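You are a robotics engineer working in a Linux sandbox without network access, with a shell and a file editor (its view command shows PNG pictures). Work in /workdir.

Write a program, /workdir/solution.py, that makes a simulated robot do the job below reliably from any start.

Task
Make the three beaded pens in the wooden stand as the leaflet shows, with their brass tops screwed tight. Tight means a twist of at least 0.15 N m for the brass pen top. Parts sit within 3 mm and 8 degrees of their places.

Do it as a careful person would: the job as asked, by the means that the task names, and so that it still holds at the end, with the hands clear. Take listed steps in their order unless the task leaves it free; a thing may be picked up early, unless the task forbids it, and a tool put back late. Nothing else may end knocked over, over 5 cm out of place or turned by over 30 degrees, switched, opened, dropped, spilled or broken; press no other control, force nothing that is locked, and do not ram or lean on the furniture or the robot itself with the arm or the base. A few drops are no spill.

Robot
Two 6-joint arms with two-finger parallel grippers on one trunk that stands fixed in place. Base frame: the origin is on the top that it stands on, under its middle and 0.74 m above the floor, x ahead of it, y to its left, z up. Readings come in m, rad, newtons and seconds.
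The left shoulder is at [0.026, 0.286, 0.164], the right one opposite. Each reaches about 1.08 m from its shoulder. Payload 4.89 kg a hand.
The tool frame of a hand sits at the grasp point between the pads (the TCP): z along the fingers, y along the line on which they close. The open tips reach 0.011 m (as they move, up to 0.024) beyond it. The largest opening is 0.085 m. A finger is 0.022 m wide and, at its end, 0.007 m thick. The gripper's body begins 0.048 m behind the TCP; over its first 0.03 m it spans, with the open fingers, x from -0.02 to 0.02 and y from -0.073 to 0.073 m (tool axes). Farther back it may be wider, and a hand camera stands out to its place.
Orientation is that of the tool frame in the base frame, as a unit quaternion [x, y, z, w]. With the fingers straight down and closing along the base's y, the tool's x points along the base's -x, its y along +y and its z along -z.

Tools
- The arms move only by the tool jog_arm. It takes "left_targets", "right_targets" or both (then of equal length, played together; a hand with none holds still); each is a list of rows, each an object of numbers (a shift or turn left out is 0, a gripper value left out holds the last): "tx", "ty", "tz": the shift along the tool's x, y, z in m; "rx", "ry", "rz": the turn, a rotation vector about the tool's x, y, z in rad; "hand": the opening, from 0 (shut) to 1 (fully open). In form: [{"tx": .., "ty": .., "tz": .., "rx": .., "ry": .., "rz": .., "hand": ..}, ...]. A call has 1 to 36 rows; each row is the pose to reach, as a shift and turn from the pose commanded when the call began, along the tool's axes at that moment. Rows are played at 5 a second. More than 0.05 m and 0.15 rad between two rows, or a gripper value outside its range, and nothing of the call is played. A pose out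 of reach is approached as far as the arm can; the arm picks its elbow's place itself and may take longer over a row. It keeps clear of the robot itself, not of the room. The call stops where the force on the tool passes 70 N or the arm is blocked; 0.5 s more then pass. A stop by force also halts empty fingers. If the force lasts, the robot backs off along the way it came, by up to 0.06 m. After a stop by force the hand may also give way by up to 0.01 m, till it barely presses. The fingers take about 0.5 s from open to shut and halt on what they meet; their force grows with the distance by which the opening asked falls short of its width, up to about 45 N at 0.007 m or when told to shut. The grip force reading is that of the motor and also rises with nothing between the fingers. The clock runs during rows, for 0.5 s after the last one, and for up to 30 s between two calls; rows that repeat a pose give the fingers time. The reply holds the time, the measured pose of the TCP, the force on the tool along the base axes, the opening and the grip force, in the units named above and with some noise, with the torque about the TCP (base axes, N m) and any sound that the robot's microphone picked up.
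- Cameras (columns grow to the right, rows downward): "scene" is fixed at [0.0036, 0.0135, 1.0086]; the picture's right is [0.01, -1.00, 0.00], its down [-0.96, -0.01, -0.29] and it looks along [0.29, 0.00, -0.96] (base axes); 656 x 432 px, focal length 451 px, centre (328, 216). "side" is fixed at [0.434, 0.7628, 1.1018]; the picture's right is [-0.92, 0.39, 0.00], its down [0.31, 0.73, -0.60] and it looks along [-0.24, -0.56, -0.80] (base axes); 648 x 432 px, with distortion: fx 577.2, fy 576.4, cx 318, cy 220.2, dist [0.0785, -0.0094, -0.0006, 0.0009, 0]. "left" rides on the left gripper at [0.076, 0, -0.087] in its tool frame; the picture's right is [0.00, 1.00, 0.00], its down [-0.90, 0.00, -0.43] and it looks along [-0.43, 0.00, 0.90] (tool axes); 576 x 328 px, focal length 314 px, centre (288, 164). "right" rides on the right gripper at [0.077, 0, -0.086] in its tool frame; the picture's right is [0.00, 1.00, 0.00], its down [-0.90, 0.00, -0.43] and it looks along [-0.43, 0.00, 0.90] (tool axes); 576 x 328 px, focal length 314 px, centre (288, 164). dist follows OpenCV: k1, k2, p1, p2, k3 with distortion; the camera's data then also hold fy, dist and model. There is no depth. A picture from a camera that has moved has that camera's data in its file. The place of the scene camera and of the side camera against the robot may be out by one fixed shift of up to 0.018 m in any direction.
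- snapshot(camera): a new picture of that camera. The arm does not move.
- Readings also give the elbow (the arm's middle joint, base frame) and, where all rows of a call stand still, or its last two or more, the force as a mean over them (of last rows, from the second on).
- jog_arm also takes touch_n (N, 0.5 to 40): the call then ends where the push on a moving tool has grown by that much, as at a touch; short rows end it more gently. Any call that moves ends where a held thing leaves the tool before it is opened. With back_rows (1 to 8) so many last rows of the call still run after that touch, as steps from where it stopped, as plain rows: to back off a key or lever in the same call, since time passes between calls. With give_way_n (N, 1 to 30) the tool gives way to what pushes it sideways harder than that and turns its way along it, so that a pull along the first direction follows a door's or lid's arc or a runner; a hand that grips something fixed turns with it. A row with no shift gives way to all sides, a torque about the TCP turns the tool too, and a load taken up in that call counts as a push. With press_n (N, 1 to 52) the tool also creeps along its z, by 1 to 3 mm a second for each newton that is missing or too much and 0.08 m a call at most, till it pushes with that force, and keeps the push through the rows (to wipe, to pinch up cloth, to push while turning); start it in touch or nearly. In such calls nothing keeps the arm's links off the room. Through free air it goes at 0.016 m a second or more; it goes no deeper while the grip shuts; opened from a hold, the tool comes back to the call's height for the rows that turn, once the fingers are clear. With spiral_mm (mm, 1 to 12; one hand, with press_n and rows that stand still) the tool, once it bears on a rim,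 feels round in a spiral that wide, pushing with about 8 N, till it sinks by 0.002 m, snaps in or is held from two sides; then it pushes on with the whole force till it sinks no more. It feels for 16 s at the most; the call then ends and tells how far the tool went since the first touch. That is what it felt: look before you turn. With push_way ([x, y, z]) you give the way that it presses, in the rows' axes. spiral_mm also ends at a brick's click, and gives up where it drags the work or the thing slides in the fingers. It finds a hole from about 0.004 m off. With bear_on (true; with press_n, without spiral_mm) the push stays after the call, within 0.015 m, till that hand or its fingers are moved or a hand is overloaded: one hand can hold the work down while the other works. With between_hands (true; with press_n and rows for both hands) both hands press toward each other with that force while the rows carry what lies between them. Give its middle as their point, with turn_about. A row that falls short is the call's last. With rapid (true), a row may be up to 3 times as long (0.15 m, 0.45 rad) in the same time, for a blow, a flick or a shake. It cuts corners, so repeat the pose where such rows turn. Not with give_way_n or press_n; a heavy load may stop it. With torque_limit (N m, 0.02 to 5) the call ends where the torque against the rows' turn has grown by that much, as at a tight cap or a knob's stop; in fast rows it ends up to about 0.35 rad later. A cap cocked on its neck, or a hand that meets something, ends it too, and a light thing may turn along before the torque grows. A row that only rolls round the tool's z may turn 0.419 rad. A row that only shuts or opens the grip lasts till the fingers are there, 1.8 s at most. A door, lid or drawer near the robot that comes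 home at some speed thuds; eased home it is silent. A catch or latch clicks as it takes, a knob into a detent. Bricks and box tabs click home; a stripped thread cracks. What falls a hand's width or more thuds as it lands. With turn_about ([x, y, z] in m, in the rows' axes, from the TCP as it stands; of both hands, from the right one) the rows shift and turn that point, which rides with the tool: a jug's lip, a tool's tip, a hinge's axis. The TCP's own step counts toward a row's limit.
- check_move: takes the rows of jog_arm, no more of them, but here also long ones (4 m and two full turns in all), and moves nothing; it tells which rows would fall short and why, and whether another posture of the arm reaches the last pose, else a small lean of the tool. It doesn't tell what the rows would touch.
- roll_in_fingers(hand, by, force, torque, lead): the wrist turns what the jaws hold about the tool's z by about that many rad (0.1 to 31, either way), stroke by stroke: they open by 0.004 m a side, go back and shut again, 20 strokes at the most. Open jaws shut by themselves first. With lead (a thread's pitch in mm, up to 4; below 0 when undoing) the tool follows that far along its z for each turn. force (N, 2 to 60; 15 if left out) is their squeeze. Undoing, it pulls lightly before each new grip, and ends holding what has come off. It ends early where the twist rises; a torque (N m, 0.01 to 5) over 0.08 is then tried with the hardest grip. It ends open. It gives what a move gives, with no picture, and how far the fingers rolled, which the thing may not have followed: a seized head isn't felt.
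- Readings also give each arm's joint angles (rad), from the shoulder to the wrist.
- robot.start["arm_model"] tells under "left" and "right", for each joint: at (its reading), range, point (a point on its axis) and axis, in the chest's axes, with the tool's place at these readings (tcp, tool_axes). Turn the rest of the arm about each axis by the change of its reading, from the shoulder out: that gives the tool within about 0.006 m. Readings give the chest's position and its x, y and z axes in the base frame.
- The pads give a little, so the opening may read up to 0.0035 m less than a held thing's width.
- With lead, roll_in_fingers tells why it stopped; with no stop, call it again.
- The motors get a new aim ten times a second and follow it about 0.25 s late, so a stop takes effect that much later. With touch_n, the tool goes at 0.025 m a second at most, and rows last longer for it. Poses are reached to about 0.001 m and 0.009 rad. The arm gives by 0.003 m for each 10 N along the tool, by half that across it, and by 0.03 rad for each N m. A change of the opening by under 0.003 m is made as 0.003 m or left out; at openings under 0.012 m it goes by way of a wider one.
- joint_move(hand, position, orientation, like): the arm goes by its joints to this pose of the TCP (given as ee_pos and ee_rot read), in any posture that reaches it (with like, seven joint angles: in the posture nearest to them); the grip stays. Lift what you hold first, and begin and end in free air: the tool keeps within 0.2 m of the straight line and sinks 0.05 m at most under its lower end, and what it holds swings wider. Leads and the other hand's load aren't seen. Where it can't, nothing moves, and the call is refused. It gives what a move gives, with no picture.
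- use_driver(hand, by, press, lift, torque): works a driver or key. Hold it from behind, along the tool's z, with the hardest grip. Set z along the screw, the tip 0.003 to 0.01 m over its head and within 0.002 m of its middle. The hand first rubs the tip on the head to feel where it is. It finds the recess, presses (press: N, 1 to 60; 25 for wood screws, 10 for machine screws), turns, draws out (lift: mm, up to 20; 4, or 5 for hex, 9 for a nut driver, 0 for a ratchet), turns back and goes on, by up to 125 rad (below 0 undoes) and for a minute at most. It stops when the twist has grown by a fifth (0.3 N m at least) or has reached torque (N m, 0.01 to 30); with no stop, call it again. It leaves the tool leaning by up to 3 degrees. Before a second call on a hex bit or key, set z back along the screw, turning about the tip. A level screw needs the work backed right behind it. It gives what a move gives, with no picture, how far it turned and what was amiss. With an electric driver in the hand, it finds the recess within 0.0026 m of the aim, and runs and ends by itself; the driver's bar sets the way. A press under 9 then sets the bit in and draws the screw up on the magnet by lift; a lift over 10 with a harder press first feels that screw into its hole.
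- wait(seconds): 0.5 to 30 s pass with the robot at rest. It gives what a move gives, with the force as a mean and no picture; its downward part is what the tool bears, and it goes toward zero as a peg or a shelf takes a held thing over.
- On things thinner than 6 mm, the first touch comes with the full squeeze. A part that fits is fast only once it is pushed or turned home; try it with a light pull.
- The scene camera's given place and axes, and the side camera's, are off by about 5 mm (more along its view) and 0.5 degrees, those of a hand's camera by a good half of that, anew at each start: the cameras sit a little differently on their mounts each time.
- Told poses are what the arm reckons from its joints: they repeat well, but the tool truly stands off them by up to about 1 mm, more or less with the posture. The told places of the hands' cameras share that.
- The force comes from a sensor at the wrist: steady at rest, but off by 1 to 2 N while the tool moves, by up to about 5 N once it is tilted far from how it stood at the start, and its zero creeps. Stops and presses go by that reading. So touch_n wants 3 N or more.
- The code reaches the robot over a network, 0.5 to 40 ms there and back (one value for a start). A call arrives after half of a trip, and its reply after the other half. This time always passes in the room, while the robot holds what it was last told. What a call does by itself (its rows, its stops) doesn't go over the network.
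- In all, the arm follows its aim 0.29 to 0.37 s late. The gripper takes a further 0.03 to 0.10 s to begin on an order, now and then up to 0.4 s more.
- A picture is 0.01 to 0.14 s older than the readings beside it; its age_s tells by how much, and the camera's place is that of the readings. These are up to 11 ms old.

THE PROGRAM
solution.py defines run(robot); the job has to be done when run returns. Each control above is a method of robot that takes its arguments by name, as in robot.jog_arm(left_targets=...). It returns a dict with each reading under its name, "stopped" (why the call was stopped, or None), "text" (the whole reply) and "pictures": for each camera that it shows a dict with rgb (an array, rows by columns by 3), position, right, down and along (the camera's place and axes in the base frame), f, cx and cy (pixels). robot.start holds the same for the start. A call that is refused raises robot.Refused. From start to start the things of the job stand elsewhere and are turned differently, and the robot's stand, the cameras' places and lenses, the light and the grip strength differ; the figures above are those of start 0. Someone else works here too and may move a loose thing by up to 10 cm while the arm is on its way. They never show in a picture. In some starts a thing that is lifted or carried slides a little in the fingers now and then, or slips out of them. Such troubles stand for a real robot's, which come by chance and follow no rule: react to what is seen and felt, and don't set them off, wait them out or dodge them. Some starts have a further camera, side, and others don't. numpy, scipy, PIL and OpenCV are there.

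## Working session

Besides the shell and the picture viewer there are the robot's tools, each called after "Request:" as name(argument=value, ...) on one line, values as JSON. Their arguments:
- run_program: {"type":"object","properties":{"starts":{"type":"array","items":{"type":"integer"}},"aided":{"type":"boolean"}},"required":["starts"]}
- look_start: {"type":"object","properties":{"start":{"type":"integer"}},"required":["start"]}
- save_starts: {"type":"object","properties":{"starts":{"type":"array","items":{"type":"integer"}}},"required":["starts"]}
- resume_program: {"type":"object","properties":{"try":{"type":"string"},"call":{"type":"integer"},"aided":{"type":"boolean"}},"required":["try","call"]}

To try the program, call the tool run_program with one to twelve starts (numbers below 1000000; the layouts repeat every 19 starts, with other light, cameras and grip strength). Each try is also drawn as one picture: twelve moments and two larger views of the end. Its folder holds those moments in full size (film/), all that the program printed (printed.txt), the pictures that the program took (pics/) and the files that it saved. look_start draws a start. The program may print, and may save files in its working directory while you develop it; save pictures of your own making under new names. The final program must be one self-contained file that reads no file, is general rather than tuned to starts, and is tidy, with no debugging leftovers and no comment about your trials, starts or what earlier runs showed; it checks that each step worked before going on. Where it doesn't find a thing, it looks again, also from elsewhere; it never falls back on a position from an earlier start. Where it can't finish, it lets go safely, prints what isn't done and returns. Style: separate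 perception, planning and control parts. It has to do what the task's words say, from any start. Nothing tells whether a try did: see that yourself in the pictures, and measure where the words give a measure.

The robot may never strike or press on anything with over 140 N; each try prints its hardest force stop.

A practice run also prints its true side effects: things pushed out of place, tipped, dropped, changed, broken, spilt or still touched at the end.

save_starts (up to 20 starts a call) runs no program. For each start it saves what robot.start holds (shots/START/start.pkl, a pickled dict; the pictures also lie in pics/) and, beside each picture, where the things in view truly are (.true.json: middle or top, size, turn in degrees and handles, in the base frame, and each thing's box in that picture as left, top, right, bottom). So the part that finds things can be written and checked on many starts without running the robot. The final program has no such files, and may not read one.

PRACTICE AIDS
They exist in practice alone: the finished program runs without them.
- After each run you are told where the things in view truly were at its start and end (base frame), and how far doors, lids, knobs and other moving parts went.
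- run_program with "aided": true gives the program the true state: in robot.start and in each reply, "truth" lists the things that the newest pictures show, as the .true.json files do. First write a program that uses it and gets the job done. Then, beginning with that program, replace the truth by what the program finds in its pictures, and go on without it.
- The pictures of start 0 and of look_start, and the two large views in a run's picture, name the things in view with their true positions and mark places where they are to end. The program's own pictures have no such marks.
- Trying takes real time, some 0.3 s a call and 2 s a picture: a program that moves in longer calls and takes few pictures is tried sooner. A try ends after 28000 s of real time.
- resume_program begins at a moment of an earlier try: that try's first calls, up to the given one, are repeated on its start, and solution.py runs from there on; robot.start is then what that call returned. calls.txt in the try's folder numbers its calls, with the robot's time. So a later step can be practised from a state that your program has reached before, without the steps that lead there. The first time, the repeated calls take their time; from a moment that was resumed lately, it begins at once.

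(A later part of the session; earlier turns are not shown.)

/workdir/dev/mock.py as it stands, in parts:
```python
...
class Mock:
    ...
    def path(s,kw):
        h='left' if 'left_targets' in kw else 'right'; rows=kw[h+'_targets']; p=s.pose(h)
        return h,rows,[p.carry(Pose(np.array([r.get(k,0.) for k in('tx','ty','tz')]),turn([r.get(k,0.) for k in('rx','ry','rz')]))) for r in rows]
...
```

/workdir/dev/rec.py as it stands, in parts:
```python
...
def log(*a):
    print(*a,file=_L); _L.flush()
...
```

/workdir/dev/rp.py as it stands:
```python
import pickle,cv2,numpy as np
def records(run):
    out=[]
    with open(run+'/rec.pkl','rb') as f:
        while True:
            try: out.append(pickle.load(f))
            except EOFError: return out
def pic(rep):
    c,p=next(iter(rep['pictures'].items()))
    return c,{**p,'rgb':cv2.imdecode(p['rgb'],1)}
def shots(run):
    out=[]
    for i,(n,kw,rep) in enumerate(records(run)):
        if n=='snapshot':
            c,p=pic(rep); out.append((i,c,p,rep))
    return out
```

```bash
cd /workdir; cat > tmp/wf2.py <<'EOF'
import sys,re,glob; sys.path.insert(0,'/workdir/dev')
from rp import *
for r in sys.argv[1:]:
    R=records(r); L=open(r+'/log.txt').read().split('\n'); s=''; z0=None
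    for l in L:
        m=re.search(r'#(\d+) t\d+ resting_force (\w+)',l)
        if m:
            n,h=int(m[1]),m[2]; d=R[n][2]
            k=n-1
            while not(isinstance(R[k][2],dict) and h+'_ee_pos' in R[k][2]) or abs(R[k][2][h+'_ee_pos'][2]-d[h+'_ee_pos'][2])<.002: k-=1
            up=R[k][2][h+'_ee_pos'][2]<d[h+'_ee_pos'][2]
            s+=' %s%.2f'%('^' if up else 'v',d[h+'_mean force'][2])
        elif re.search(r' take (left|right|STUCK)',l) and s and s[-1]!='|': s+=' S|' if 'STUCK' in l else ' |'
        elif 'pull_off' in l: s+=' P|'
    print(r[5:],s)
EOF
python3 tmp/wf2.py runs/033_start* runs/032_start6 runs/032_start25; python3 - <<'EOF'
import sys; sys.path.insert(0,'/workdir/dev')
from rp import *
for run in ('026_start6','026_start11'):
    R=records('/workdir/runs/'+run)
    print(run,[(n,round(1000*min(d['left_ee_pos'][2],d['right_ee_pos'][2]),1),d['left_mean force'][2],d['right_mean force'][2]) for n,(a,b,d) in enumerate(R) if a=='wait'][:8])
EOF
```

```text
033_start114  v0.36 ^0.03 | v0.57 ^-0.09 S| v0.23 ^-0.01 ^0.10 P| v0.53 ^0.08 |
033_start115  v0.61 ^-0.17 S| v-0.46 ^-0.66 ^-0.59 P| v-0.16 ^-0.87 S| v0.50 ^-0.35 ^0.04 ^-0.32 ^-0.32 ^-0.20 ^0.32 ^0.19 P| v-0.29 ^-0.34 | v1.13 ^0.06 S| v1.24 ^0.23 ^0.64 P|
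033_start116  v0.59 ^-0.86 S| v0.47 ^-0.64 ^-0.85 ^-0.72 ^-1.03 ^-0.32 ^-0.22 P| v0.56 ^-0.83 S| v-0.06 ^-0.86 ^-0.64 ^-0.42 P| v1.43 ^0.72 | v1.09 ^0.70 | v1.05 ^0.95 |
033_start117  v0.55 ^0.06 S| v0.52 ^0.17 ^0.12 P| v0.40 ^-0.61 | v0.67 ^0.48 | v0.42 ^-0.25 | v0.47 ^0.15 |
033_start118  v0.21 ^-0.74 S| v-0.71 ^-1.24 ^-1.30 P| v0.06 ^-0.73 | v-1.19 ^-1.54 | v-0.63 ^-1.43 S| v0.01 ^-0.74 ^-0.76 P| v-0.70 ^-1.58 S| v-0.40 ^-1.07 ^-0.92 ^-0.93 ^-0.97 ^-0.78 ^-0.82 P| v-0.68 ^-1.29 |
033_start119  v0.22 ^0.00 | v1.23 ^-0.12 S| v-0.21 ^-0.39 ^-0.49 P| v1.01 ^0.40 | v0.95 ^0.41 S| v1.59 ^0.47 S| v0.50 ^0.94 |
033_start120  v0.93 ^-0.13 ^-3.91 ^-0.03 P| v0.14 ^-0.24 | v-0.04 ^-0.61 | v0.78 ^0.11 |
033_start121  v0.20 ^-0.11 | v0.12 ^-0.17 | v0.13 ^-0.70 S| v1.60 ^0.67 ^0.21 ^0.43 P| v-0.76 ^-0.71 | v1.40 ^0.67 |
033_start122  v0.59 ^0.24 | v0.36 ^-0.22 | v0.88 ^0.49 |
033_start125  v0.52 ^0.16 | v0.46 ^0.06 | v0.45 ^0.15 ^1.16 ^-0.02 ^0.06 P| v0.26 ^-0.03 | v-0.03 ^-18.39 P|
033_start127  v0.86 ^0.93 | v1.23 ^0.97 | v1.27 ^0.41 | v1.18 ^0.71 |
033_start130  v0.81 ^-0.12 S| v0.99 ^-0.32 ^-0.39 ^-0.62 ^-0.60 ^-0.13 ^-0.53 ^-0.47 ^0.21 ^-0.17 P| v-0.32 ^-1.00 | v0.37 ^-0.57 S| v0.72 ^0.33 ^0.28 P| v1.85 ^0.47 S| v1.60 ^0.55 ^0.15 ^0.47 ^0.64 ^0.21 ^0.29 ^0.93 ^0.51 ^0.67 ^0.26 ^0.62 ^0.55 ^0.26 ^0.43 P| v1.55 ^0.76 S| v1.80 ^0.75 ^0.72 ^1.00 ^1.12 ^1.26 ^1.19 ^1.20 P|
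032_start6  v0.57 ^1.48 ^-0.98 ^-1.41 ^-1.08 ^-0.94 ^-0.93 ^-0.88 ^-1.12 ^-0.95 P|
032_start25  v0.17 ^9.56 ^-1.46 ^-1.22 ^-0.69 ^-0.74 P|
026_start6 [(39, 39.2, 0.4, 0.08), (40, 39.2, 0.4, 0.08), (44, 52.6, -1.31, 0.03), (45, 52.7, -1.3, 0.04)]
026_start11 [(57, 44.0, -0.2, -0.25), (58, 44.0, -0.19, -0.2), (62, 56.2, -1.23, -0.19), (63, 56.2, -1.16, -0.21), (80, 33.6, 0.16, 14.88), (81, 33.6, 0.15, 14.83), (85, 46.6, -8.82, 15.43), (86, 46.4, -8.91, 14.98)]
```

```bash
cd /workdir; wc -l src/*.py; cat src/r_rig.py
```

```text
   119 src/a_head.py
   108 src/b_kit.py
   244 src/c_view.py
    54 src/d_lens.py
   218 src/e_survey.py
   279 src/f_close.py
   199 src/g_scene.py
   155 src/p_arm.py
   163 src/q_path.py
   377 src/q_plan.py
   135 src/r_rig.py
   174 src/s_crew.py
   459 src/t_job.py
  2684 total
# =============================================================================
# Control: the robot's calls
# =============================================================================

def as_rows(start, poses):
    """Poses as rows of jog_arm: shifts and turns from start, along its axes."""
    rows, last = [], np.zeros(3)
    for pose in poses:
        vector = turn_between(start.R, pose.R)
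        if length(vector - last) > np.pi:
            vector = vector * (1 - 2 * np.pi / length(vector))
        last = vector
        values = map(float, [*start.to_local(pose.p), *vector])
        rows.append(dict(zip(("tx", "ty", "tz", "rx", "ry", "rz"), values)))
    return rows


class Rig:
    """The robot, with its latest readings and what each hand holds (posed in the tool frame)."""
    MAX_ROWS = 36
    LEAST_TURN = 0.012  # The wrist does not follow smaller turns, and asking for them only shifts the tool.

    def __init__(self, robot):
        self.robot, self.reading = robot, robot.start
        self.arms = {hand: Arm(hand, robot.start) for hand in HANDS}
        self.held = dict.fromkeys(HANDS)

    def pose(self, hand):
        return Pose(np.array(self.reading[hand + "_ee_pos"], float),
                    Rotation.from_quat(self.reading[hand + "_ee_rot"]).as_matrix())

    def poses(self):
        return {hand: self.pose(hand) for hand in HANDS}

    def opening(self, hand):
        return self.reading[hand + "_opening"]

    def roll(self, hand):
        return self.reading[hand + "_joint angles"][-1]

    def torque(self, hand):
        return np.array(self.reading[hand + "_torque"])

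    def force(self, hand):
        return np.array(self.reading[hand + "_contact_force"])

    def resting_force(self, hand):
        """The force on a hand, as a mean taken at rest."""
        self.reading = self.robot.wait(seconds=1.0)
        return self.force(hand)

    def state(self, hand):
        return HandState(self.pose(hand), self.opening(hand), load_balls(self.held[hand]))

    def feels(self, hand, kind):
        """Whether the fingers have halted as they would on a part of this kind."""
        return kind.shape.width - 0.004 < self.opening(hand) < 2 * kind.shape.radius + 0.003

    def jog(self, hand, rows, **options):
        """Play rows; returns why the call stopped early, or None."""
        try:
            self.reading = self.robot.jog_arm(**{hand + "_targets": rows}, **options)
        except self.robot.Refused as refusal:
            raise Trouble(f"the {hand} arm refused a move: {refusal}") from refusal
        for holder, held in self.held.items():
            if held and self.opening(holder) < 0.004:
                self.held[holder] = None
                raise Trouble(f"the {held.kind.name} slipped out of the {holder} hand")
        return self.reading["stopped"]

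    def play(self, hand, poses, opening=None, **options):
        """Move through poses, one a row; returns why the move stopped early, or None."""
        calls = -(-len(poses) // self.MAX_ROWS)
        for part in np.array_split(np.arange(len(poses)), calls):
            start, goals = self.pose(hand), [poses[i] for i in part]
            if all(length(turn_between(start.R, goal.R)) < self.LEAST_TURN for goal in goals):
                goals = [Pose(goal.p, start.R) for goal in goals]
            rows = as_rows(start, goals)
            if opening is not None:
                rows[0]["hand"] = min(opening / MAX_OPENING, 1.0)
            stopped = self.jog(hand, rows, **options)
            if stopped:
                return stopped
        return None

    def follow(self, hand, legs, step=0.04, twist=0.13, **options):
        poses = [pose for leg in legs for pose in timed(leg, step, twist)]
        return self.play(hand, poses + poses[-1:], **options)

    def slide(self, hand, goal, step=0.02, **options):
        """Go straight to goal through free air."""
        if stopped := self.follow(hand, [line(self.pose(hand), goal)], step, **options):
            raise Trouble(f"the {hand} hand was stopped: {stopped}")

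    def feel_along(self, hand, start, way, stretches, force=5.0, opening=None):
        """Move from about start along a way, through stretches (to how far, step a row), till a touch.

        Returns how far from start the hand has got.
        """
        marks = [0.0]
        for end, step in stretches:
            if end > marks[-1]:
                marks += list(np.linspace(marks[-1], end, int((end - marks[-1]) / step) + 2)[1:])
        self.play(hand, [start.moved(mark * way) for mark in marks + marks[-1:]], opening, touch_n=force)
        return float((self.pose(hand).p - start.p) @ way)

    def bear_down(self, hand, force):
        """Press down on what a hand touches, till that hand is next moved; whether the push came about."""
        way = [float(share) for share in -UP @ self.pose(hand).R]
        stopped = self.jog(hand, [{"tz": 0.0}] * 6, press_n=force, push_way=way, bear_on=True)
        return not stopped and self.force(hand)[2] > force / 2

    def grip(self, hand, opening, rows=1):
        self.jog(hand, [{"hand": min(opening / MAX_OPENING, 1.0)}] * rows)

    def let_go(self, hand, opening):
        self.held[hand] = None
        self.grip(hand, opening)

    def agrees(self, hand, poses):
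        """Whether the robot itself finds that the arm can pass through these poses."""
        picks = np.unique(np.linspace(0, len(poses) - 1, self.MAX_ROWS).astype(int))
        rows = as_rows(self.pose(hand), [poses[i] for i in picks])
        try:
            return "fall short" not in self.robot.check_move(**{hand + "_targets": rows})["text"]
        except self.robot.Refused:
            return False

    def shoot(self, hand):
        """A picture from a hand's camera, with where the hand and the rest of the robot were."""
        own, _ = self.arms[hand].link_balls(self.arms[hand].joints([self.pose(hand)]))
        balls = np.concatenate([own, self.arms[other(hand)].balls(self.state(other(hand)))], 1)[0]
        return Shot(self.robot.snapshot(camera=hand)["pictures"][hand], self.pose(hand), self.opening(hand), balls)
```

```bash
cd /workdir; cat src/s_crew.py
```

```text
# =============================================================================
# Control: moving among the things, and looking at them
# =============================================================================

class Crew:
    """Both arms with their cameras, and the scene that these keep up to date."""
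    SAFE_HEIGHT, CLOSE_RANGE = 0.36, 0.25

    def __init__(self, robot):
        self.rig, self.scene = Rig(robot), Scene()
        self.lenses, self.rounds = {}, itertools.count()

    def room(self, hand, opening=None, skip=()):
        state = self.rig.state(hand)
        return Room(self.rig.arms, hand, state._replace(opening=opening or state.opening),
                    self.rig.state(other(hand)), obstacles_of(self.scene, skip))

    def try_going(self, hand, goals, opening=None, skip=(), onward=np.zeros(3)):
        """Go by a clear way to the first of the goals that has one, and from which the arm can also
        shift by onward. Returns that goal, or None."""
        narrower = opening if opening and opening < self.rig.opening(hand) - 0.003 else None
        for goal, legs in self.room(hand, narrower, skip).ways(self.rig.pose(hand), goals):
            if not self.rig.agrees(hand, [pose for leg in legs for pose in leg] + line(goal, goal.moved(onward))):
                continue
            if stopped := self.rig.follow(hand, legs, opening=narrower):
                raise Trouble(f"the {hand} arm was stopped on its way: {stopped}")
            if opening and opening > self.rig.opening(hand) + 0.003:
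                self.rig.grip(hand, opening)
            return goal
        return None

    def go(self, hand, goals, *how, **more):
        goal = self.try_going(hand, goals, *how, **more)
        if goal is None:
            raise NoWay(f"the {hand} arm has no clear way")
        return goal

    def park(self, hand, place=None):
        """Send a hand to a park. The other hand first leaves if it could be shut in or bars the way."""
        side, mate = self.rig.arms[hand].side, other(hand)
        place = place or parks(side)[0]
        opening = None if self.rig.held[hand] else LOOK_OPENING
        if length(self.rig.pose(hand).p - place.p) < 0.01:
            return
        if side * self.rig.pose(mate).p[1] > 0.12:
            self.try_going(mate, parks(-side))
        if not self.try_going(hand, [place], opening):
            self.go(mate, parks(-side))
            self.go(hand, [place], opening)

    def make_room(self, hand, plan, opening, skip=()):
        """Park the other hand where plan(room) finds options for this one, and return these."""
        mate, places = self.rig.pose(other(hand)), parks(-self.rig.arms[hand].side)
        obstacles = obstacles_of(self.scene, skip)
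        for place in sorted(places[:3], key=lambda place: length(place.p - mate.p) > 0.01) + places[3:]:
            if options := plan(room_beside(self.rig.arms, hand, HandState(ORIGIN, opening), obstacles, place)):
                self.park(other(hand), place)
                return options
        raise Trouble(f"the {hand} arm has no room to work")

    def look(self, hand):
        return View(self.rig.shoot(hand), self.lenses[hand], self.CLOSE_RANGE)

    def look_at(self, hand, place, taken=(), skip=()):
        """A close view of a place, from another side than that of the tool poses taken."""
        opening = None if self.rig.held[hand] else LOOK_OPENING
        room = self.room(hand, opening, skip)
        self.go(hand, look_poses(room, place, self.rig.pose(hand), taken), opening, skip)
        return self.look(hand)

    def rise(self):
        """Lift both hands straight up, above all that stands on the table."""
        for hand in HANDS:
            pose = self.rig.pose(hand)
            if pose.p[2] < self.SAFE_HEIGHT - 0.005:
                self.rig.slide(hand, pose.at_height(self.SAFE_HEIGHT), 0.03)

    def back_off(self, hand):
        """Draw a hand back from whatever it is at; it keeps hold of a loose part."""
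        pose, held = self.rig.pose(hand), self.rig.held[hand]
        if pose.p[2] > 0.22 or self.room(hand).gaps([pose])[0] > 0.02:
            return
        if not held and 0.004 < self.rig.opening(hand) < SCREW_OPENING - 0.003:
            self.rig.grip(hand, SCREW_OPENING)
        way = -pose.R[:, 2] if angle_between(pose.R[:, 2], -UP) > 0.8 and pose.p[2] > 0.05 else UP
        self.rig.follow(hand, [line(pose, pose.moved(0.06 * way))], 0.012)

    def survey(self, wide=False):
        """Look over the work place with both hands, each time from elsewhere; with wide, over the whole table."""
        round_, views = next(self.rounds), []
        for hand in sorted(HANDS, key=lambda hand: -abs(self.rig.pose(hand).p[1])):
            self.park(other(hand))
            held, shots = self.rig.held[hand], []
            opening = None if held else MAX_OPENING
            for station in survey_poses(self.rig.arms[hand].side, round_, wide):
                if (self.room(hand, opening).clearance([station]) > Room.TRAVEL_MARGIN
                        and self.try_going(hand, [station], opening)):
                    shots.append(self.rig.shoot(hand))
            if hand not in self.lenses:
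                self.lenses[hand] = calibrate(shots)
            for shot in shots:
                views.append(View(shot, self.lenses[hand]).without([held.body(shot.hand)] if held else []))
        self.scene.take_in(views)

    def looker_for(self, place, planned=()):
        """Choose a hand that sees a place from many sides, and park the other one out of its way.

        planned lists pairs of a hand and the other one's park that are to be preferred.
        """
        arms, obstacles, counts = self.rig.arms, obstacles_of(self.scene), []
        hands = sorted(HANDS, key=lambda hand: (0.3 * length(self.rig.pose(hand).p - place) - arms[hand].side * place[1]
                                                + bool(self.rig.held[hand])))
        pairs = [*planned, *((hand, park) for hand in hands for park in parks(-arms[hand].side))]
        for hand, park in pairs:
            room = room_beside(arms, hand, HandState(ORIGIN, LOOK_OPENING), obstacles, park)
            poses = look_poses(room, place, self.rig.pose(hand))
            counts.append(len(poses) if any(room.ways(parks(arms[hand].side)[0], poses)) else 0)
            if counts[-1] >= 60:
                break
        hand, park = pairs[np.argmax(counts)]
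        self.park(other(hand), park)
        return hand

    def inspect(self, thing):
        """Look at a loose thing from several sides and renew its pose; False if it is not there."""
        ways = reaches(self.rig.arms, self.scene, thing, self.rig.poses())
        hand, views = self.looker_for(thing.pose.p, [way[:2] for way in ways[:1]]), []
        while len(views) < 4:
            views.append(self.look_at(hand, thing.pose.p, [view.hand for view in views]))
            self.scene.mask(views[-1])
            if len(views) == 1:
                self.scene.respot(views[0], thing)
                continue
            fit = study_loose(views, thing)
            if fit.support < 0.3:
                return False
            if fit.support > 0.55 and (thing.kind.shape is not ROUND or mouth_seen(views, ROUND, fit.pose)):
                thing.pose = fit.pose
                self.scene.refine_around(views, thing)
                self.scene.settle(thing)
                return True
        return False

    def find(self, kind):
        """A loose part of a kind, seen from close by."""
        for thing in [thing for thing in self.scene.loose if thing.kind == kind][:4]:
            with contextlib.suppress(NoWay):
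                if self.inspect(thing):
                    return thing
            self.scene.forget(lambda other_thing: other_thing is thing)
        raise Trouble(f"the {kind.name} was not found")

    def stack_views(self, index, hand=None):
        """Ever longer lists of close views of what stands in a socket, from two sides to four."""
        place, views = self.scene.above(index, ROD_END_HEIGHT), []
        hand = hand or self.looker_for(place)
        while len(views) < 4:
            views.append(self.look_at(hand, place, [view.hand for view in views]))
            if len(views) > 1:
                self.scene.confirm_stand(views)
                yield views

    def recount(self, index):
        """See how far the pen in a socket has really got."""
        stack, parts = self.scene.stacks[index], RECIPE[index]
        stack[:] = stack or parts[:1]
        for views in self.stack_views(index):
            counts = range(min(len(stack) + 1, len(parts)), 0, -1)
            count = next((n for n in counts if last_in_place(views, self.scene.socket(index), parts[:n])), 0)
            if count >= len(stack):
                break
        stack[:] = parts[:count]
```

```bash
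cd /workdir; cat src/t_job.py
```

```text
# =============================================================================
# Control: the steps of the job
# =============================================================================

SHUT = 0.0


class Picker:
    """Takes up pens, beads and tops, and sets down those that it cannot hold fit to be placed."""
    BOARD_DRAG, PRESS_FORCE, FIRM_PULL = 0.7, 45.0, 6.0

    def __init__(self, crew):
        self.crew, self.rig, self.scene = crew, crew.rig, crew.scene

    def hold_board(self, hand, press):
        """Press on a board with shut fingers at the tool pose press; whether that worked."""
        self.crew.park(other(hand))
        above = self.crew.try_going(hand, [press.moved(PRESS_RUN_UP * UP)], onward=-(PRESS_RUN_UP + 0.005) * UP)
        if above is None:
            return False
        self.rig.grip(hand, SHUT)
        stretches = [(PRESS_RUN_UP - 0.004, 0.005), (PRESS_RUN_UP + 0.008, 0.001)]
        went = self.rig.feel_along(hand, above, -UP, stretches)
        return abs(went - PRESS_RUN_UP) < 0.004 and self.rig.bear_down(hand, self.PRESS_FORCE)

    def approach(self, thing, stuck):
        """Bring a hand over a thing, ready to take it; returns the hand and its grasp.

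        If the thing is stuck on its board, the other hand holds that down.
        """
        ways = reaches(self.rig.arms, self.scene, thing, self.rig.poses(), stuck)
        for _ in range(24):
            if not ways:
                break
            hand, place, grasp = way = ways[0]
            if not stuck:
                self.crew.park(other(hand), place)
            if stuck and not self.hold_board(other(hand), place):
                ways = [reach for reach in ways if reach.park is not place]
            elif self.crew.try_going(hand, [grasp.pose.moved(grasp.back)], LOOK_OPENING, [thing], -1.04 * grasp.back):
                return hand, grasp
            else:
                ways = [reach for reach in ways if not reach.resembles(way)]
            self.crew.back_off(other(hand))
        raise NoWay(f"no hand can take the {thing.kind.name}")

    def surround(self, hand, grasp, thing, shift):
        """From above a thing, bring the open fingers round it; it has shifted since the grasp was planned."""
        thing.pose = thing.pose.moved(shift)
        start, far = grasp.pose.moved(shift + 0.85 * grasp.back), 0.85 * length(grasp.back)
        self.rig.play(hand, [start, start], grasp.opening)
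        if self.rig.feel_along(hand, start, -unit(grasp.back), [(far - 0.018, 0.005), (far, 0.003)]) < far - 0.002:
            raise Trouble(f"the fingers met something on their way to the {thing.kind.name}")

    def close_on(self, hand, thing):
        self.rig.grip(hand, SHUT)
        if not self.rig.feels(hand, thing.kind):
            raise Trouble(f"the fingers missed the {thing.kind.name}")

    def take(self, thing):
        """Pick up a thing that has been inspected; returns the hand that holds it, or None if it is stuck."""
        hand, grasp = self.approach(thing, stuck=False)
        shift = shift_of(self.crew.look(hand), thing)
        if shift is None:
            raise Trouble(f"the {thing.kind.name} is no longer where it was")
        self.surround(hand, grasp, thing, shift)
        low, pegged = self.rig.pose(hand), self.scene.on_peg(thing.pose.p)
        idle = self.rig.resting_force(hand) if pegged else None
        self.close_on(hand, thing)
        self.rig.held[hand] = as_gripped(self.crew.look(hand), thing)
        if pegged:
            self.rig.slide(hand, low.moved(0.009 * UP), 0.003)
            if (idle - self.rig.resting_force(hand))[2] > self.BOARD_DRAG:
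                self.rig.slide(hand, low.moved(0.002 * UP), 0.003)
                self.rig.let_go(hand, grasp.opening)
        self.rig.slide(hand, low.moved(grasp.back), 0.012)
        if not self.rig.held[hand]:
            return None
        self.scene.forget(lambda loose: loose is thing)
        return hand

    def hangs_free(self, hand, idle):
        """Whether the fingers hold a part on which nothing drags; idle is the force on the empty hand."""
        drag = idle - self.rig.resting_force(hand)
        return drag[2] < self.BOARD_DRAG and length(drag) < 2.5 and self.rig.opening(hand) > 0.004

    def tug(self, hand, low, idle):
        """Pull a gripped part up from the tool pose low, and on while the fingers hold it firmly; whether it came."""
        self.rig.play(hand, [low.moved(0.0095 * UP)] * 3)
        for _ in range(6):
            pose = self.rig.pose(hand)
            if (idle - self.rig.force(hand))[2] < self.FIRM_PULL or pose.p[2] > low.p[2] + 0.012:
                break
            self.rig.play(hand, [pose.moved(0.003 * UP)] * 2)
        if not self.hangs_free(hand, idle):
            return False
        pose = self.rig.pose(hand)
        self.rig.feel_along(hand, pose, pose.R[:, 1], [(0.004, 0.001)], 4.0)
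        return self.hangs_free(hand, idle)

    def pull_off(self, hand, grasp, thing):
        """Work the part between the fingers off its pin, gripping it anew when they slide; whether it came."""
        low, idle = self.rig.pose(hand), self.rig.resting_force(hand)
        for _ in range(14):
            self.close_on(hand, thing)
            if self.tug(hand, low, idle):
                return True
            self.rig.grip(hand, grasp.opening, rows=4)
            if not self.rig.bear_down(other(hand), self.PRESS_FORCE):
                break
            rise = self.rig.pose(hand).p[2] - low.p[2]
            if self.rig.feel_along(hand, low.moved(rise * UP), -UP, [(rise, 0.003)]) < rise - 0.003:
                break
        return False

    def free(self, thing):
        """Get a stuck part off its peg, and set it down on the table."""
        hand, grasp = self.approach(thing, stuck=True)
        self.surround(hand, grasp, thing, np.zeros(3))
        low = self.rig.pose(hand)
        if self.pull_off(hand, grasp, thing):
            self.rig.held[hand] = Load(thing.kind, Pose(low.to_local(thing.pose.p) * [1, 0, 1], low.R.T))
        self.rig.slide(hand, low.moved(grasp.back), 0.005)
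        self.crew.back_off(other(hand))
        if not self.rig.held[hand]:
            raise Trouble(f"the {thing.kind.name} does not come off its peg")
        self.scene.forget(lambda loose: loose is thing)
        self.set_down(hand)

    def set_down(self, hand):
        """Put what a hand holds on the open table, so that it is easy to take again."""
        held = self.rig.held[hand]
        opening = held.kind.shape.width + 0.012

        def plan(room):
            spots = free_spots(self.scene, self.rig.pose(hand).p * [1, 0.7, 0])[:120:4]
            choices = (set_down_poses(room, held, spot, foresight) for foresight in (True, False) for spot in spots)
            return next(filter(None, choices), None)

        goals = [pose.moved(0.03 * UP) for pose in self.crew.make_room(hand, plan, opening)]
        above = self.crew.go(hand, goals, onward=-0.032 * UP)
        self.rig.feel_along(hand, above, -UP, [(0.024, 0.005), (0.032, 0.001)], 4.0)
        pose = self.rig.pose(hand).carry(held.pose)
        self.rig.let_go(hand, opening)
        self.rig.slide(hand, above.moved(0.015 * UP), 0.01)
        self.scene.loose.insert(0, Thing(held.kind, pose))

    def fetch(self, kind):
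        """Get a part into a hand, fit to be placed; returns that hand."""
        stuck = False
        for _ in range(6):
            thing = self.crew.find(kind)
            if stuck or self.scene.seems_stuck(thing):
                with contextlib.suppress(NoWay):
                    stuck = False
                    self.free(thing)
                    continue
            hand = self.take(thing)
            if hand is None:
                stuck = True
            elif thing.upright or kind.shape is BARREL and points_away(thing.pose, self.rig.pose(hand).R):
                return hand
            else:
                self.set_down(hand)
        raise Trouble(f"the {kind.name} could not be taken up fit to be placed")


class Fitter:
    """Puts pens into the stand, and beads and tops onto their rods."""

    def __init__(self, crew, picker):
        self.crew, self.rig, self.scene, self.picker = crew, crew.rig, crew.scene, picker

    def aim(self, hand, index, mouth, seat):
        """Bring a held part over a socket or rod, looking at both from two sides.

        mouth and seat are the heights of the part's middle where it begins to go in and where it
        ends. Returns the two views and the yaw at which the hand can go down.
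        """
        held = self.rig.held[hand]
        hover = mouth + (0.045 if held.kind.shape is BARREL else 0.022)

        def plan(room):
            return placing_yaws(room, held, self.scene.above(index, seat), hover - seat, self.rig.pose(hand))

        yaws = self.crew.make_room(hand, plan, held.kind.shape.width + 0.008, [index])
        goals = [aligned(held, self.scene.above(index, hover), UP, yaw) for yaw in yaws]
        views = [self.crew.look_at(hand, self.scene.above(index, mouth - held.kind.shape.half), goals[:1])]
        goal = self.crew.go(hand, goals, onward=(seat - hover - 0.003) * UP)
        views.append(self.crew.look(hand))
        fit = study_held(views[-1].without(self.scene.brasswork()), held)
        if fit.support < 0.3:
            raise Trouble(f"the {held.kind.name} does not sit in the fingers as it should")
        held.pose = fit.pose
        for view in views:
            view.hide(held.body(view.hand))
        self.scene.confirm_stand(views)
        return views, yaws[[pose is goal for pose in goals].index(True)]

    def lower(self, hand, mouth, axis, yaw, depth, enough):
        """Lower a held part along axis from where its middle is at mouth, by depth at most; returns by how much.

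        Where it meets something before it has gone in by enough, it is lifted and tried a little aside.
        """
        held, run_up = self.rig.held[hand], 0.004
        stretches = [(run_up + min(0.004, depth), 0.0012), (run_up + depth - 0.004, 0.005),
                     (run_up + depth + 0.0015, 0.0012)]
        for aside in ((0, 0), (1, 0), (-1, 0), (0, 1), (0, -1), (2, 0), (-2, 0)):
            self.rig.slide(hand, aligned(held, mouth + 0.011 * axis, axis, yaw))
            R = self.rig.pose(hand).R
            start = Pose(mouth + run_up * axis + R @ (np.array([*aside, 0]) * 0.0012 - held.pose.p), R)
            self.rig.slide(hand, start)
            went = self.rig.feel_along(hand, start, -axis, stretches, 4.0) - run_up
            if went > enough:
                return went
            self.rig.slide(hand, start)
        raise Trouble(f"the {held.kind.name} would not go in")

    def withdraw(self, hand, index, axis, rise):
        """Let go of a part that has been fitted, and lift the hand off it."""
        self.scene.stacks[index].append(self.rig.held[hand].kind)
        self.rig.let_go(hand, self.rig.opening(hand) + 0.009)
        self.rig.slide(hand, self.rig.pose(hand).moved(rise * axis), 0.015)

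    def fit_pen(self, hand, index):
        mouth = SOCKETS[index, 2] - PEN_POINT
        _, yaw = self.aim(hand, index, mouth, SEATED_PEN_HEIGHT)
        depth = mouth - SEATED_PEN_HEIGHT
        self.lower(hand, self.scene.above(index, mouth), UP, yaw, depth, depth - 0.012)
        self.withdraw(hand, index, UP, 0.085)

    def fit_on_rod(self, hand, index):
        shape, stack = self.rig.held[hand].kind.shape, self.scene.stacks[index]
        depth = TOP_RESTS_BY if shape is TOP else PEN_END - stack_height(stack[1:])
        views, yaw = self.aim(hand, index, ROD_END_HEIGHT + shape.half, ROD_END_HEIGHT + shape.half - depth)
        rod = study_rod(views, self.scene.socket(index), stack)
        if rod is None:
            raise Trouble(f"the {stack[0].name} is not in the stand as it should be")
        axis = rod.R[:, 2]
        went = self.lower(hand, rod.to_base((PEN_END + shape.half) * UP), axis, yaw, depth, min(depth / 2, 0.008))
        self.withdraw(hand, index, axis, went + 0.04)

    def add(self, index):
        """Put the next part of a pen in its place, and see that it is there."""
        stack = self.scene.stacks[index]
        kind, count = RECIPE[index][len(stack)], len(stack)
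        hand = next((hand for hand in HANDS if self.rig.held[hand]), None)
        if hand and self.rig.held[hand].kind != kind:
            self.picker.set_down(hand)
            hand = None
        hand = hand or self.picker.fetch(kind)
        (self.fit_pen if kind.shape is BARREL else self.fit_on_rod)(hand, index)
        if not last_in_place([self.crew.look(hand)], self.scene.socket(index), stack):
            self.crew.recount(index)
        if len(stack) <= count:
            raise Trouble(f"the {kind.name} did not stay in its place")
        self.scene.forget(lambda thing: thing.kind not in self.scene.wanted())


class Tightener:
    """Screws the tops home with one hand while the other keeps the pen from spinning."""
    SNUG_TWIST, SURE_TWIST, FULL_TWIST = 0.08, 0.18, 0.21

    def __init__(self, crew):
        self.crew, self.rig, self.scene = crew, crew.rig, crew.scene

    def hold_barrel(self, index):
        """Grip a pen below its beads; returns the teamwork chosen."""
        kind = RECIPE[index][0]
        for teamwork in teamworks(self.rig.arms, self.scene, index)[:24]:
            hand, hold = teamwork.holder, teamwork.hold
            back = -HOLD_RUN_UP * hold.R[:, 2]
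            self.crew.park(other(hand))
            if self.crew.try_going(hand, [hold.moved(back)], HOLD_OPENING, onward=-back):
                break
        else:
            raise Trouble(f"the hands cannot both reach the {kind.name}")
        aside = barrel_aside(self.crew.look(hand), kind, self.scene.above(index, HOLD_HEIGHT))
        if aside is None:
            raise Trouble(f"the {kind.name} is no longer where it was")
        start, far = hold.moved(0.8 * back + aside), 0.8 * HOLD_RUN_UP
        self.rig.slide(hand, start)
        if self.rig.feel_along(hand, start, hold.R[:, 2], [(far, 0.004)], 8.0) < far - 0.003:
            raise Trouble(f"the fingers met something on their way to the {kind.name}")
        self.rig.grip(hand, SHUT)
        if not self.rig.feels(hand, kind):
            raise Trouble(f"the fingers missed the {kind.name}")
        return teamwork

    def locate_top(self, index, hand):
        """The pose of the top on a pen, with z along the pen."""
        for views in self.crew.stack_views(index, hand):
            if top := study_top(views[-3:], self.scene.socket(index), RECIPE[index]):
                return top
        raise Trouble(f"the top of the {RECIPE[index][0].name} was not seen")

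    def straddle(self, hand, top, yaws):
        """Bring the open fingers down on both sides of a top, at the first of the yaws that can be reached."""
        axis = top.R[:, 2]
        goals = [screw_pose(top.p + 0.04 * axis, axis, yaw) for yaw in yaws]
        start = self.crew.go(hand, goals, SCREW_OPENING, onward=-0.045 * axis).moved(-0.01 * axis)
        self.rig.slide(hand, start)
        if self.rig.feel_along(hand, start, -axis, [(0.03, 0.004)]) < 0.028:
            raise Trouble("the fingers met something on their way to a brass top")
        return start.moved(-0.03 * axis)

    def grip_top(self, hand):
        self.rig.grip(hand, SHUT)
        if not self.rig.feels(hand, BRASS_TOP):
            raise Trouble("the fingers missed a brass top")

    def spin(self, hand, angle):
        """Turn a gripped top quickly, following its thread down; whether it turned lightly all the way."""
        sink = 0.0002 + THREAD_PITCH * angle / (2 * np.pi)
        rows = [{"tz": sink, "rz": float(mark)} for mark in np.linspace(0, angle, int(angle / 0.36) + 2)]
        return not self.rig.jog(hand, rows, torque_limit=self.SNUG_TWIST)

    def wring(self, hand, angle, idle):
        """Turn a gripped top in small steps till it is tight; returns the twist that it bore at rest.

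        idle is the wrist's torque with the fingers open.
        """
        twists = [0.0]
        for _ in range(int(angle / 0.06)):
            self.rig.jog(hand, [{"rz": 0.06}] * 3)
            twists.append(float((idle - self.rig.torque(hand)) @ self.rig.pose(hand).R[:, 2]))
            if twists[-1] > self.FULL_TWIST and twists[-2] > self.SURE_TWIST:
                break
        return max(map(np.mean, zip(twists, twists[1:])))

    def screw(self, hand, start, span):
        """Turn the top between the fingers, in strokes of span from the tool pose start, till it is tight."""
        turned, snug, twists = 0.0, False, []
        while turned < 2.5 * np.pi * (TOP_SEATS_BY - TOP_RESTS_BY) / THREAD_PITCH:
            idle, roll = self.rig.torque(hand), self.rig.roll(hand)
            self.grip_top(hand)
            twist = self.wring(hand, min(span, 0.8), idle) if snug else 0.0
            snug = twist > self.SNUG_TWIST if snug else not self.spin(hand, span)
            angle = abs(self.rig.roll(hand) - roll)
            self.rig.grip(hand, SCREW_OPENING)
            twists.append(twist)
            if twist > self.SURE_TWIST or sum(twist > TIGHT_TWIST for twist in twists) >= 3:
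                return
            turned += angle
            start = start.moved(THREAD_PITCH * angle / (2 * np.pi) * start.R[:, 2] * (not twist))
            self.rig.jog(hand, [{"rz": float(mark)} for mark in np.linspace(0, -angle, int(angle / 0.4) + 2)[1:]])
            self.rig.play(hand, [start] * 3)
        raise Trouble("a brass top does not get tight")

    def tighten(self, index):
        holder, _, (high, low) = self.hold_barrel(index)
        turner = other(holder)
        top = self.locate_top(index, turner)
        start = self.straddle(turner, top, np.arange(high, low + 0.9, -0.26))
        span = (bearing(-start.R[:, 0]) - low) % (2 * np.pi)
        self.screw(turner, start, min(span, high - low))
        self.crew.back_off(turner)
        self.crew.go(turner, parks(self.rig.arms[turner].side))
        self.crew.back_off(holder)

    def straighten(self, index):
        """See that a finished pen stands straight in its socket."""
        for _ in range(4):
            hand = self.crew.looker_for(self.scene.above(index, ROD_END_HEIGHT))
            top = self.locate_top(index, hand)
            lean = top.p - self.scene.above(index, top.p[2])
            if length(lean) < 0.002:
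                return
            held = Thing(BRASS_TOP, screw_pose(top.p, UP, 0.0).inverse().carry(upright_at(top.p)))
            room = self.crew.room(hand, SCREW_OPENING, [index])
            start = self.straddle(hand, top, placing_yaws(room, held, top.p, 0.04, self.rig.pose(hand)))
            self.grip_top(hand)
            self.rig.slide(hand, Pose(start.p - lean, leaning(UP, top.R[:, 2]) @ start.R), 0.002)
            self.crew.back_off(hand)
        raise Trouble(f"the {RECIPE[index][0].name} does not stay upright")

    def confirm(self, index):
        """See that a finished pen has kept its beads."""
        sights = self.crew.stack_views(index)
        if not any(beads_in_place(views[-3:], self.scene.socket(index), RECIPE[index]) for views in sights):
            raise Trouble(f"a bead is missing from the {RECIPE[index][0].name}")


class Job:
    """The steps of the leaflet in their order, each tried again after a fresh look where it fails."""
    TRIES = 8

    def __init__(self, robot):
        self.crew = Crew(robot)
        self.picker = Picker(self.crew)
        self.fitter, self.tightener = Fitter(self.crew, self.picker), Tightener(self.crew)
        self.done = [set() for _ in RECIPE]

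    def steps_left(self):
        """What is still to do, as (words, socket, action)."""
        placings = [(f"place the {parts[layer].name} of socket {index + 1}", index, self.fitter.add)
                    for layer in range(len(RECIPE[0])) for index, parts in enumerate(RECIPE)
                    if len(self.crew.scene.stacks[index]) <= layer]
        finishes = {"tighten the top of": self.tightener.tighten, "straighten": self.tightener.straighten,
                    "check the beads of": self.tightener.confirm}
        return placings + [(f"{verb} the {parts[0].name}", index, action) for verb, action in finishes.items()
                           for index, parts in enumerate(RECIPE) if action not in self.done[index]]

    def regroup(self, index, failures):
        """Back off, and look at the table and at the pen in work anew."""
        rig, scene = self.crew.rig, self.crew.scene
        for hand in sorted(HANDS, key=lambda hand: -rig.pose(hand).p[2]):
            self.crew.back_off(hand)
        for hand in HANDS:
            if rig.held[hand] and failures % (4 if rig.held[hand].kind.shape is BARREL else 2) == 0:
                self.picker.set_down(hand)
        wanted = scene.wanted()
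        self.crew.survey(wide=failures > 1)
        if scene.stacks[index] or failures > 1:
            self.crew.recount(index)
        if len(scene.wanted()) > len(wanted):
            self.done[index].clear()
            self.crew.survey(wide=failures > 1)

    def work(self):
        failures, setback = collections.Counter(), False
        self.crew.rise()
        while steps := self.steps_left():
            words, index, action = steps[0]
            try:
                if not self.crew.scene.boards:
                    self.crew.survey(wide=failures[words] > 1)
                elif setback:
                    self.regroup(index, failures[words])
                else:
                    action(index)
                    self.done[index].add(action)
                setback = False
            except Trouble:
                failures[words] += 1
                setback = True
                if failures[words] >= self.TRIES:
                    raise

    def finish(self):
        """Put down what is still held, and take the hands away."""
        for hand in sorted(HANDS, key=lambda hand: -self.crew.rig.pose(hand).p[2]):
            self.crew.back_off(hand)
        for hand in HANDS:
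            if self.crew.rig.held[hand]:
                self.picker.set_down(hand)
        for hand in HANDS:
            self.crew.park(hand)


def run(robot):
    job = Job(robot)
    for part in (job.work, job.finish):
        try:
            part()
        except Trouble as trouble:
            print(f"Gave up: {trouble}.")
    if steps := job.steps_left():
        print("Not done:", "; ".join(words for words, *_ in steps) + ".")
```

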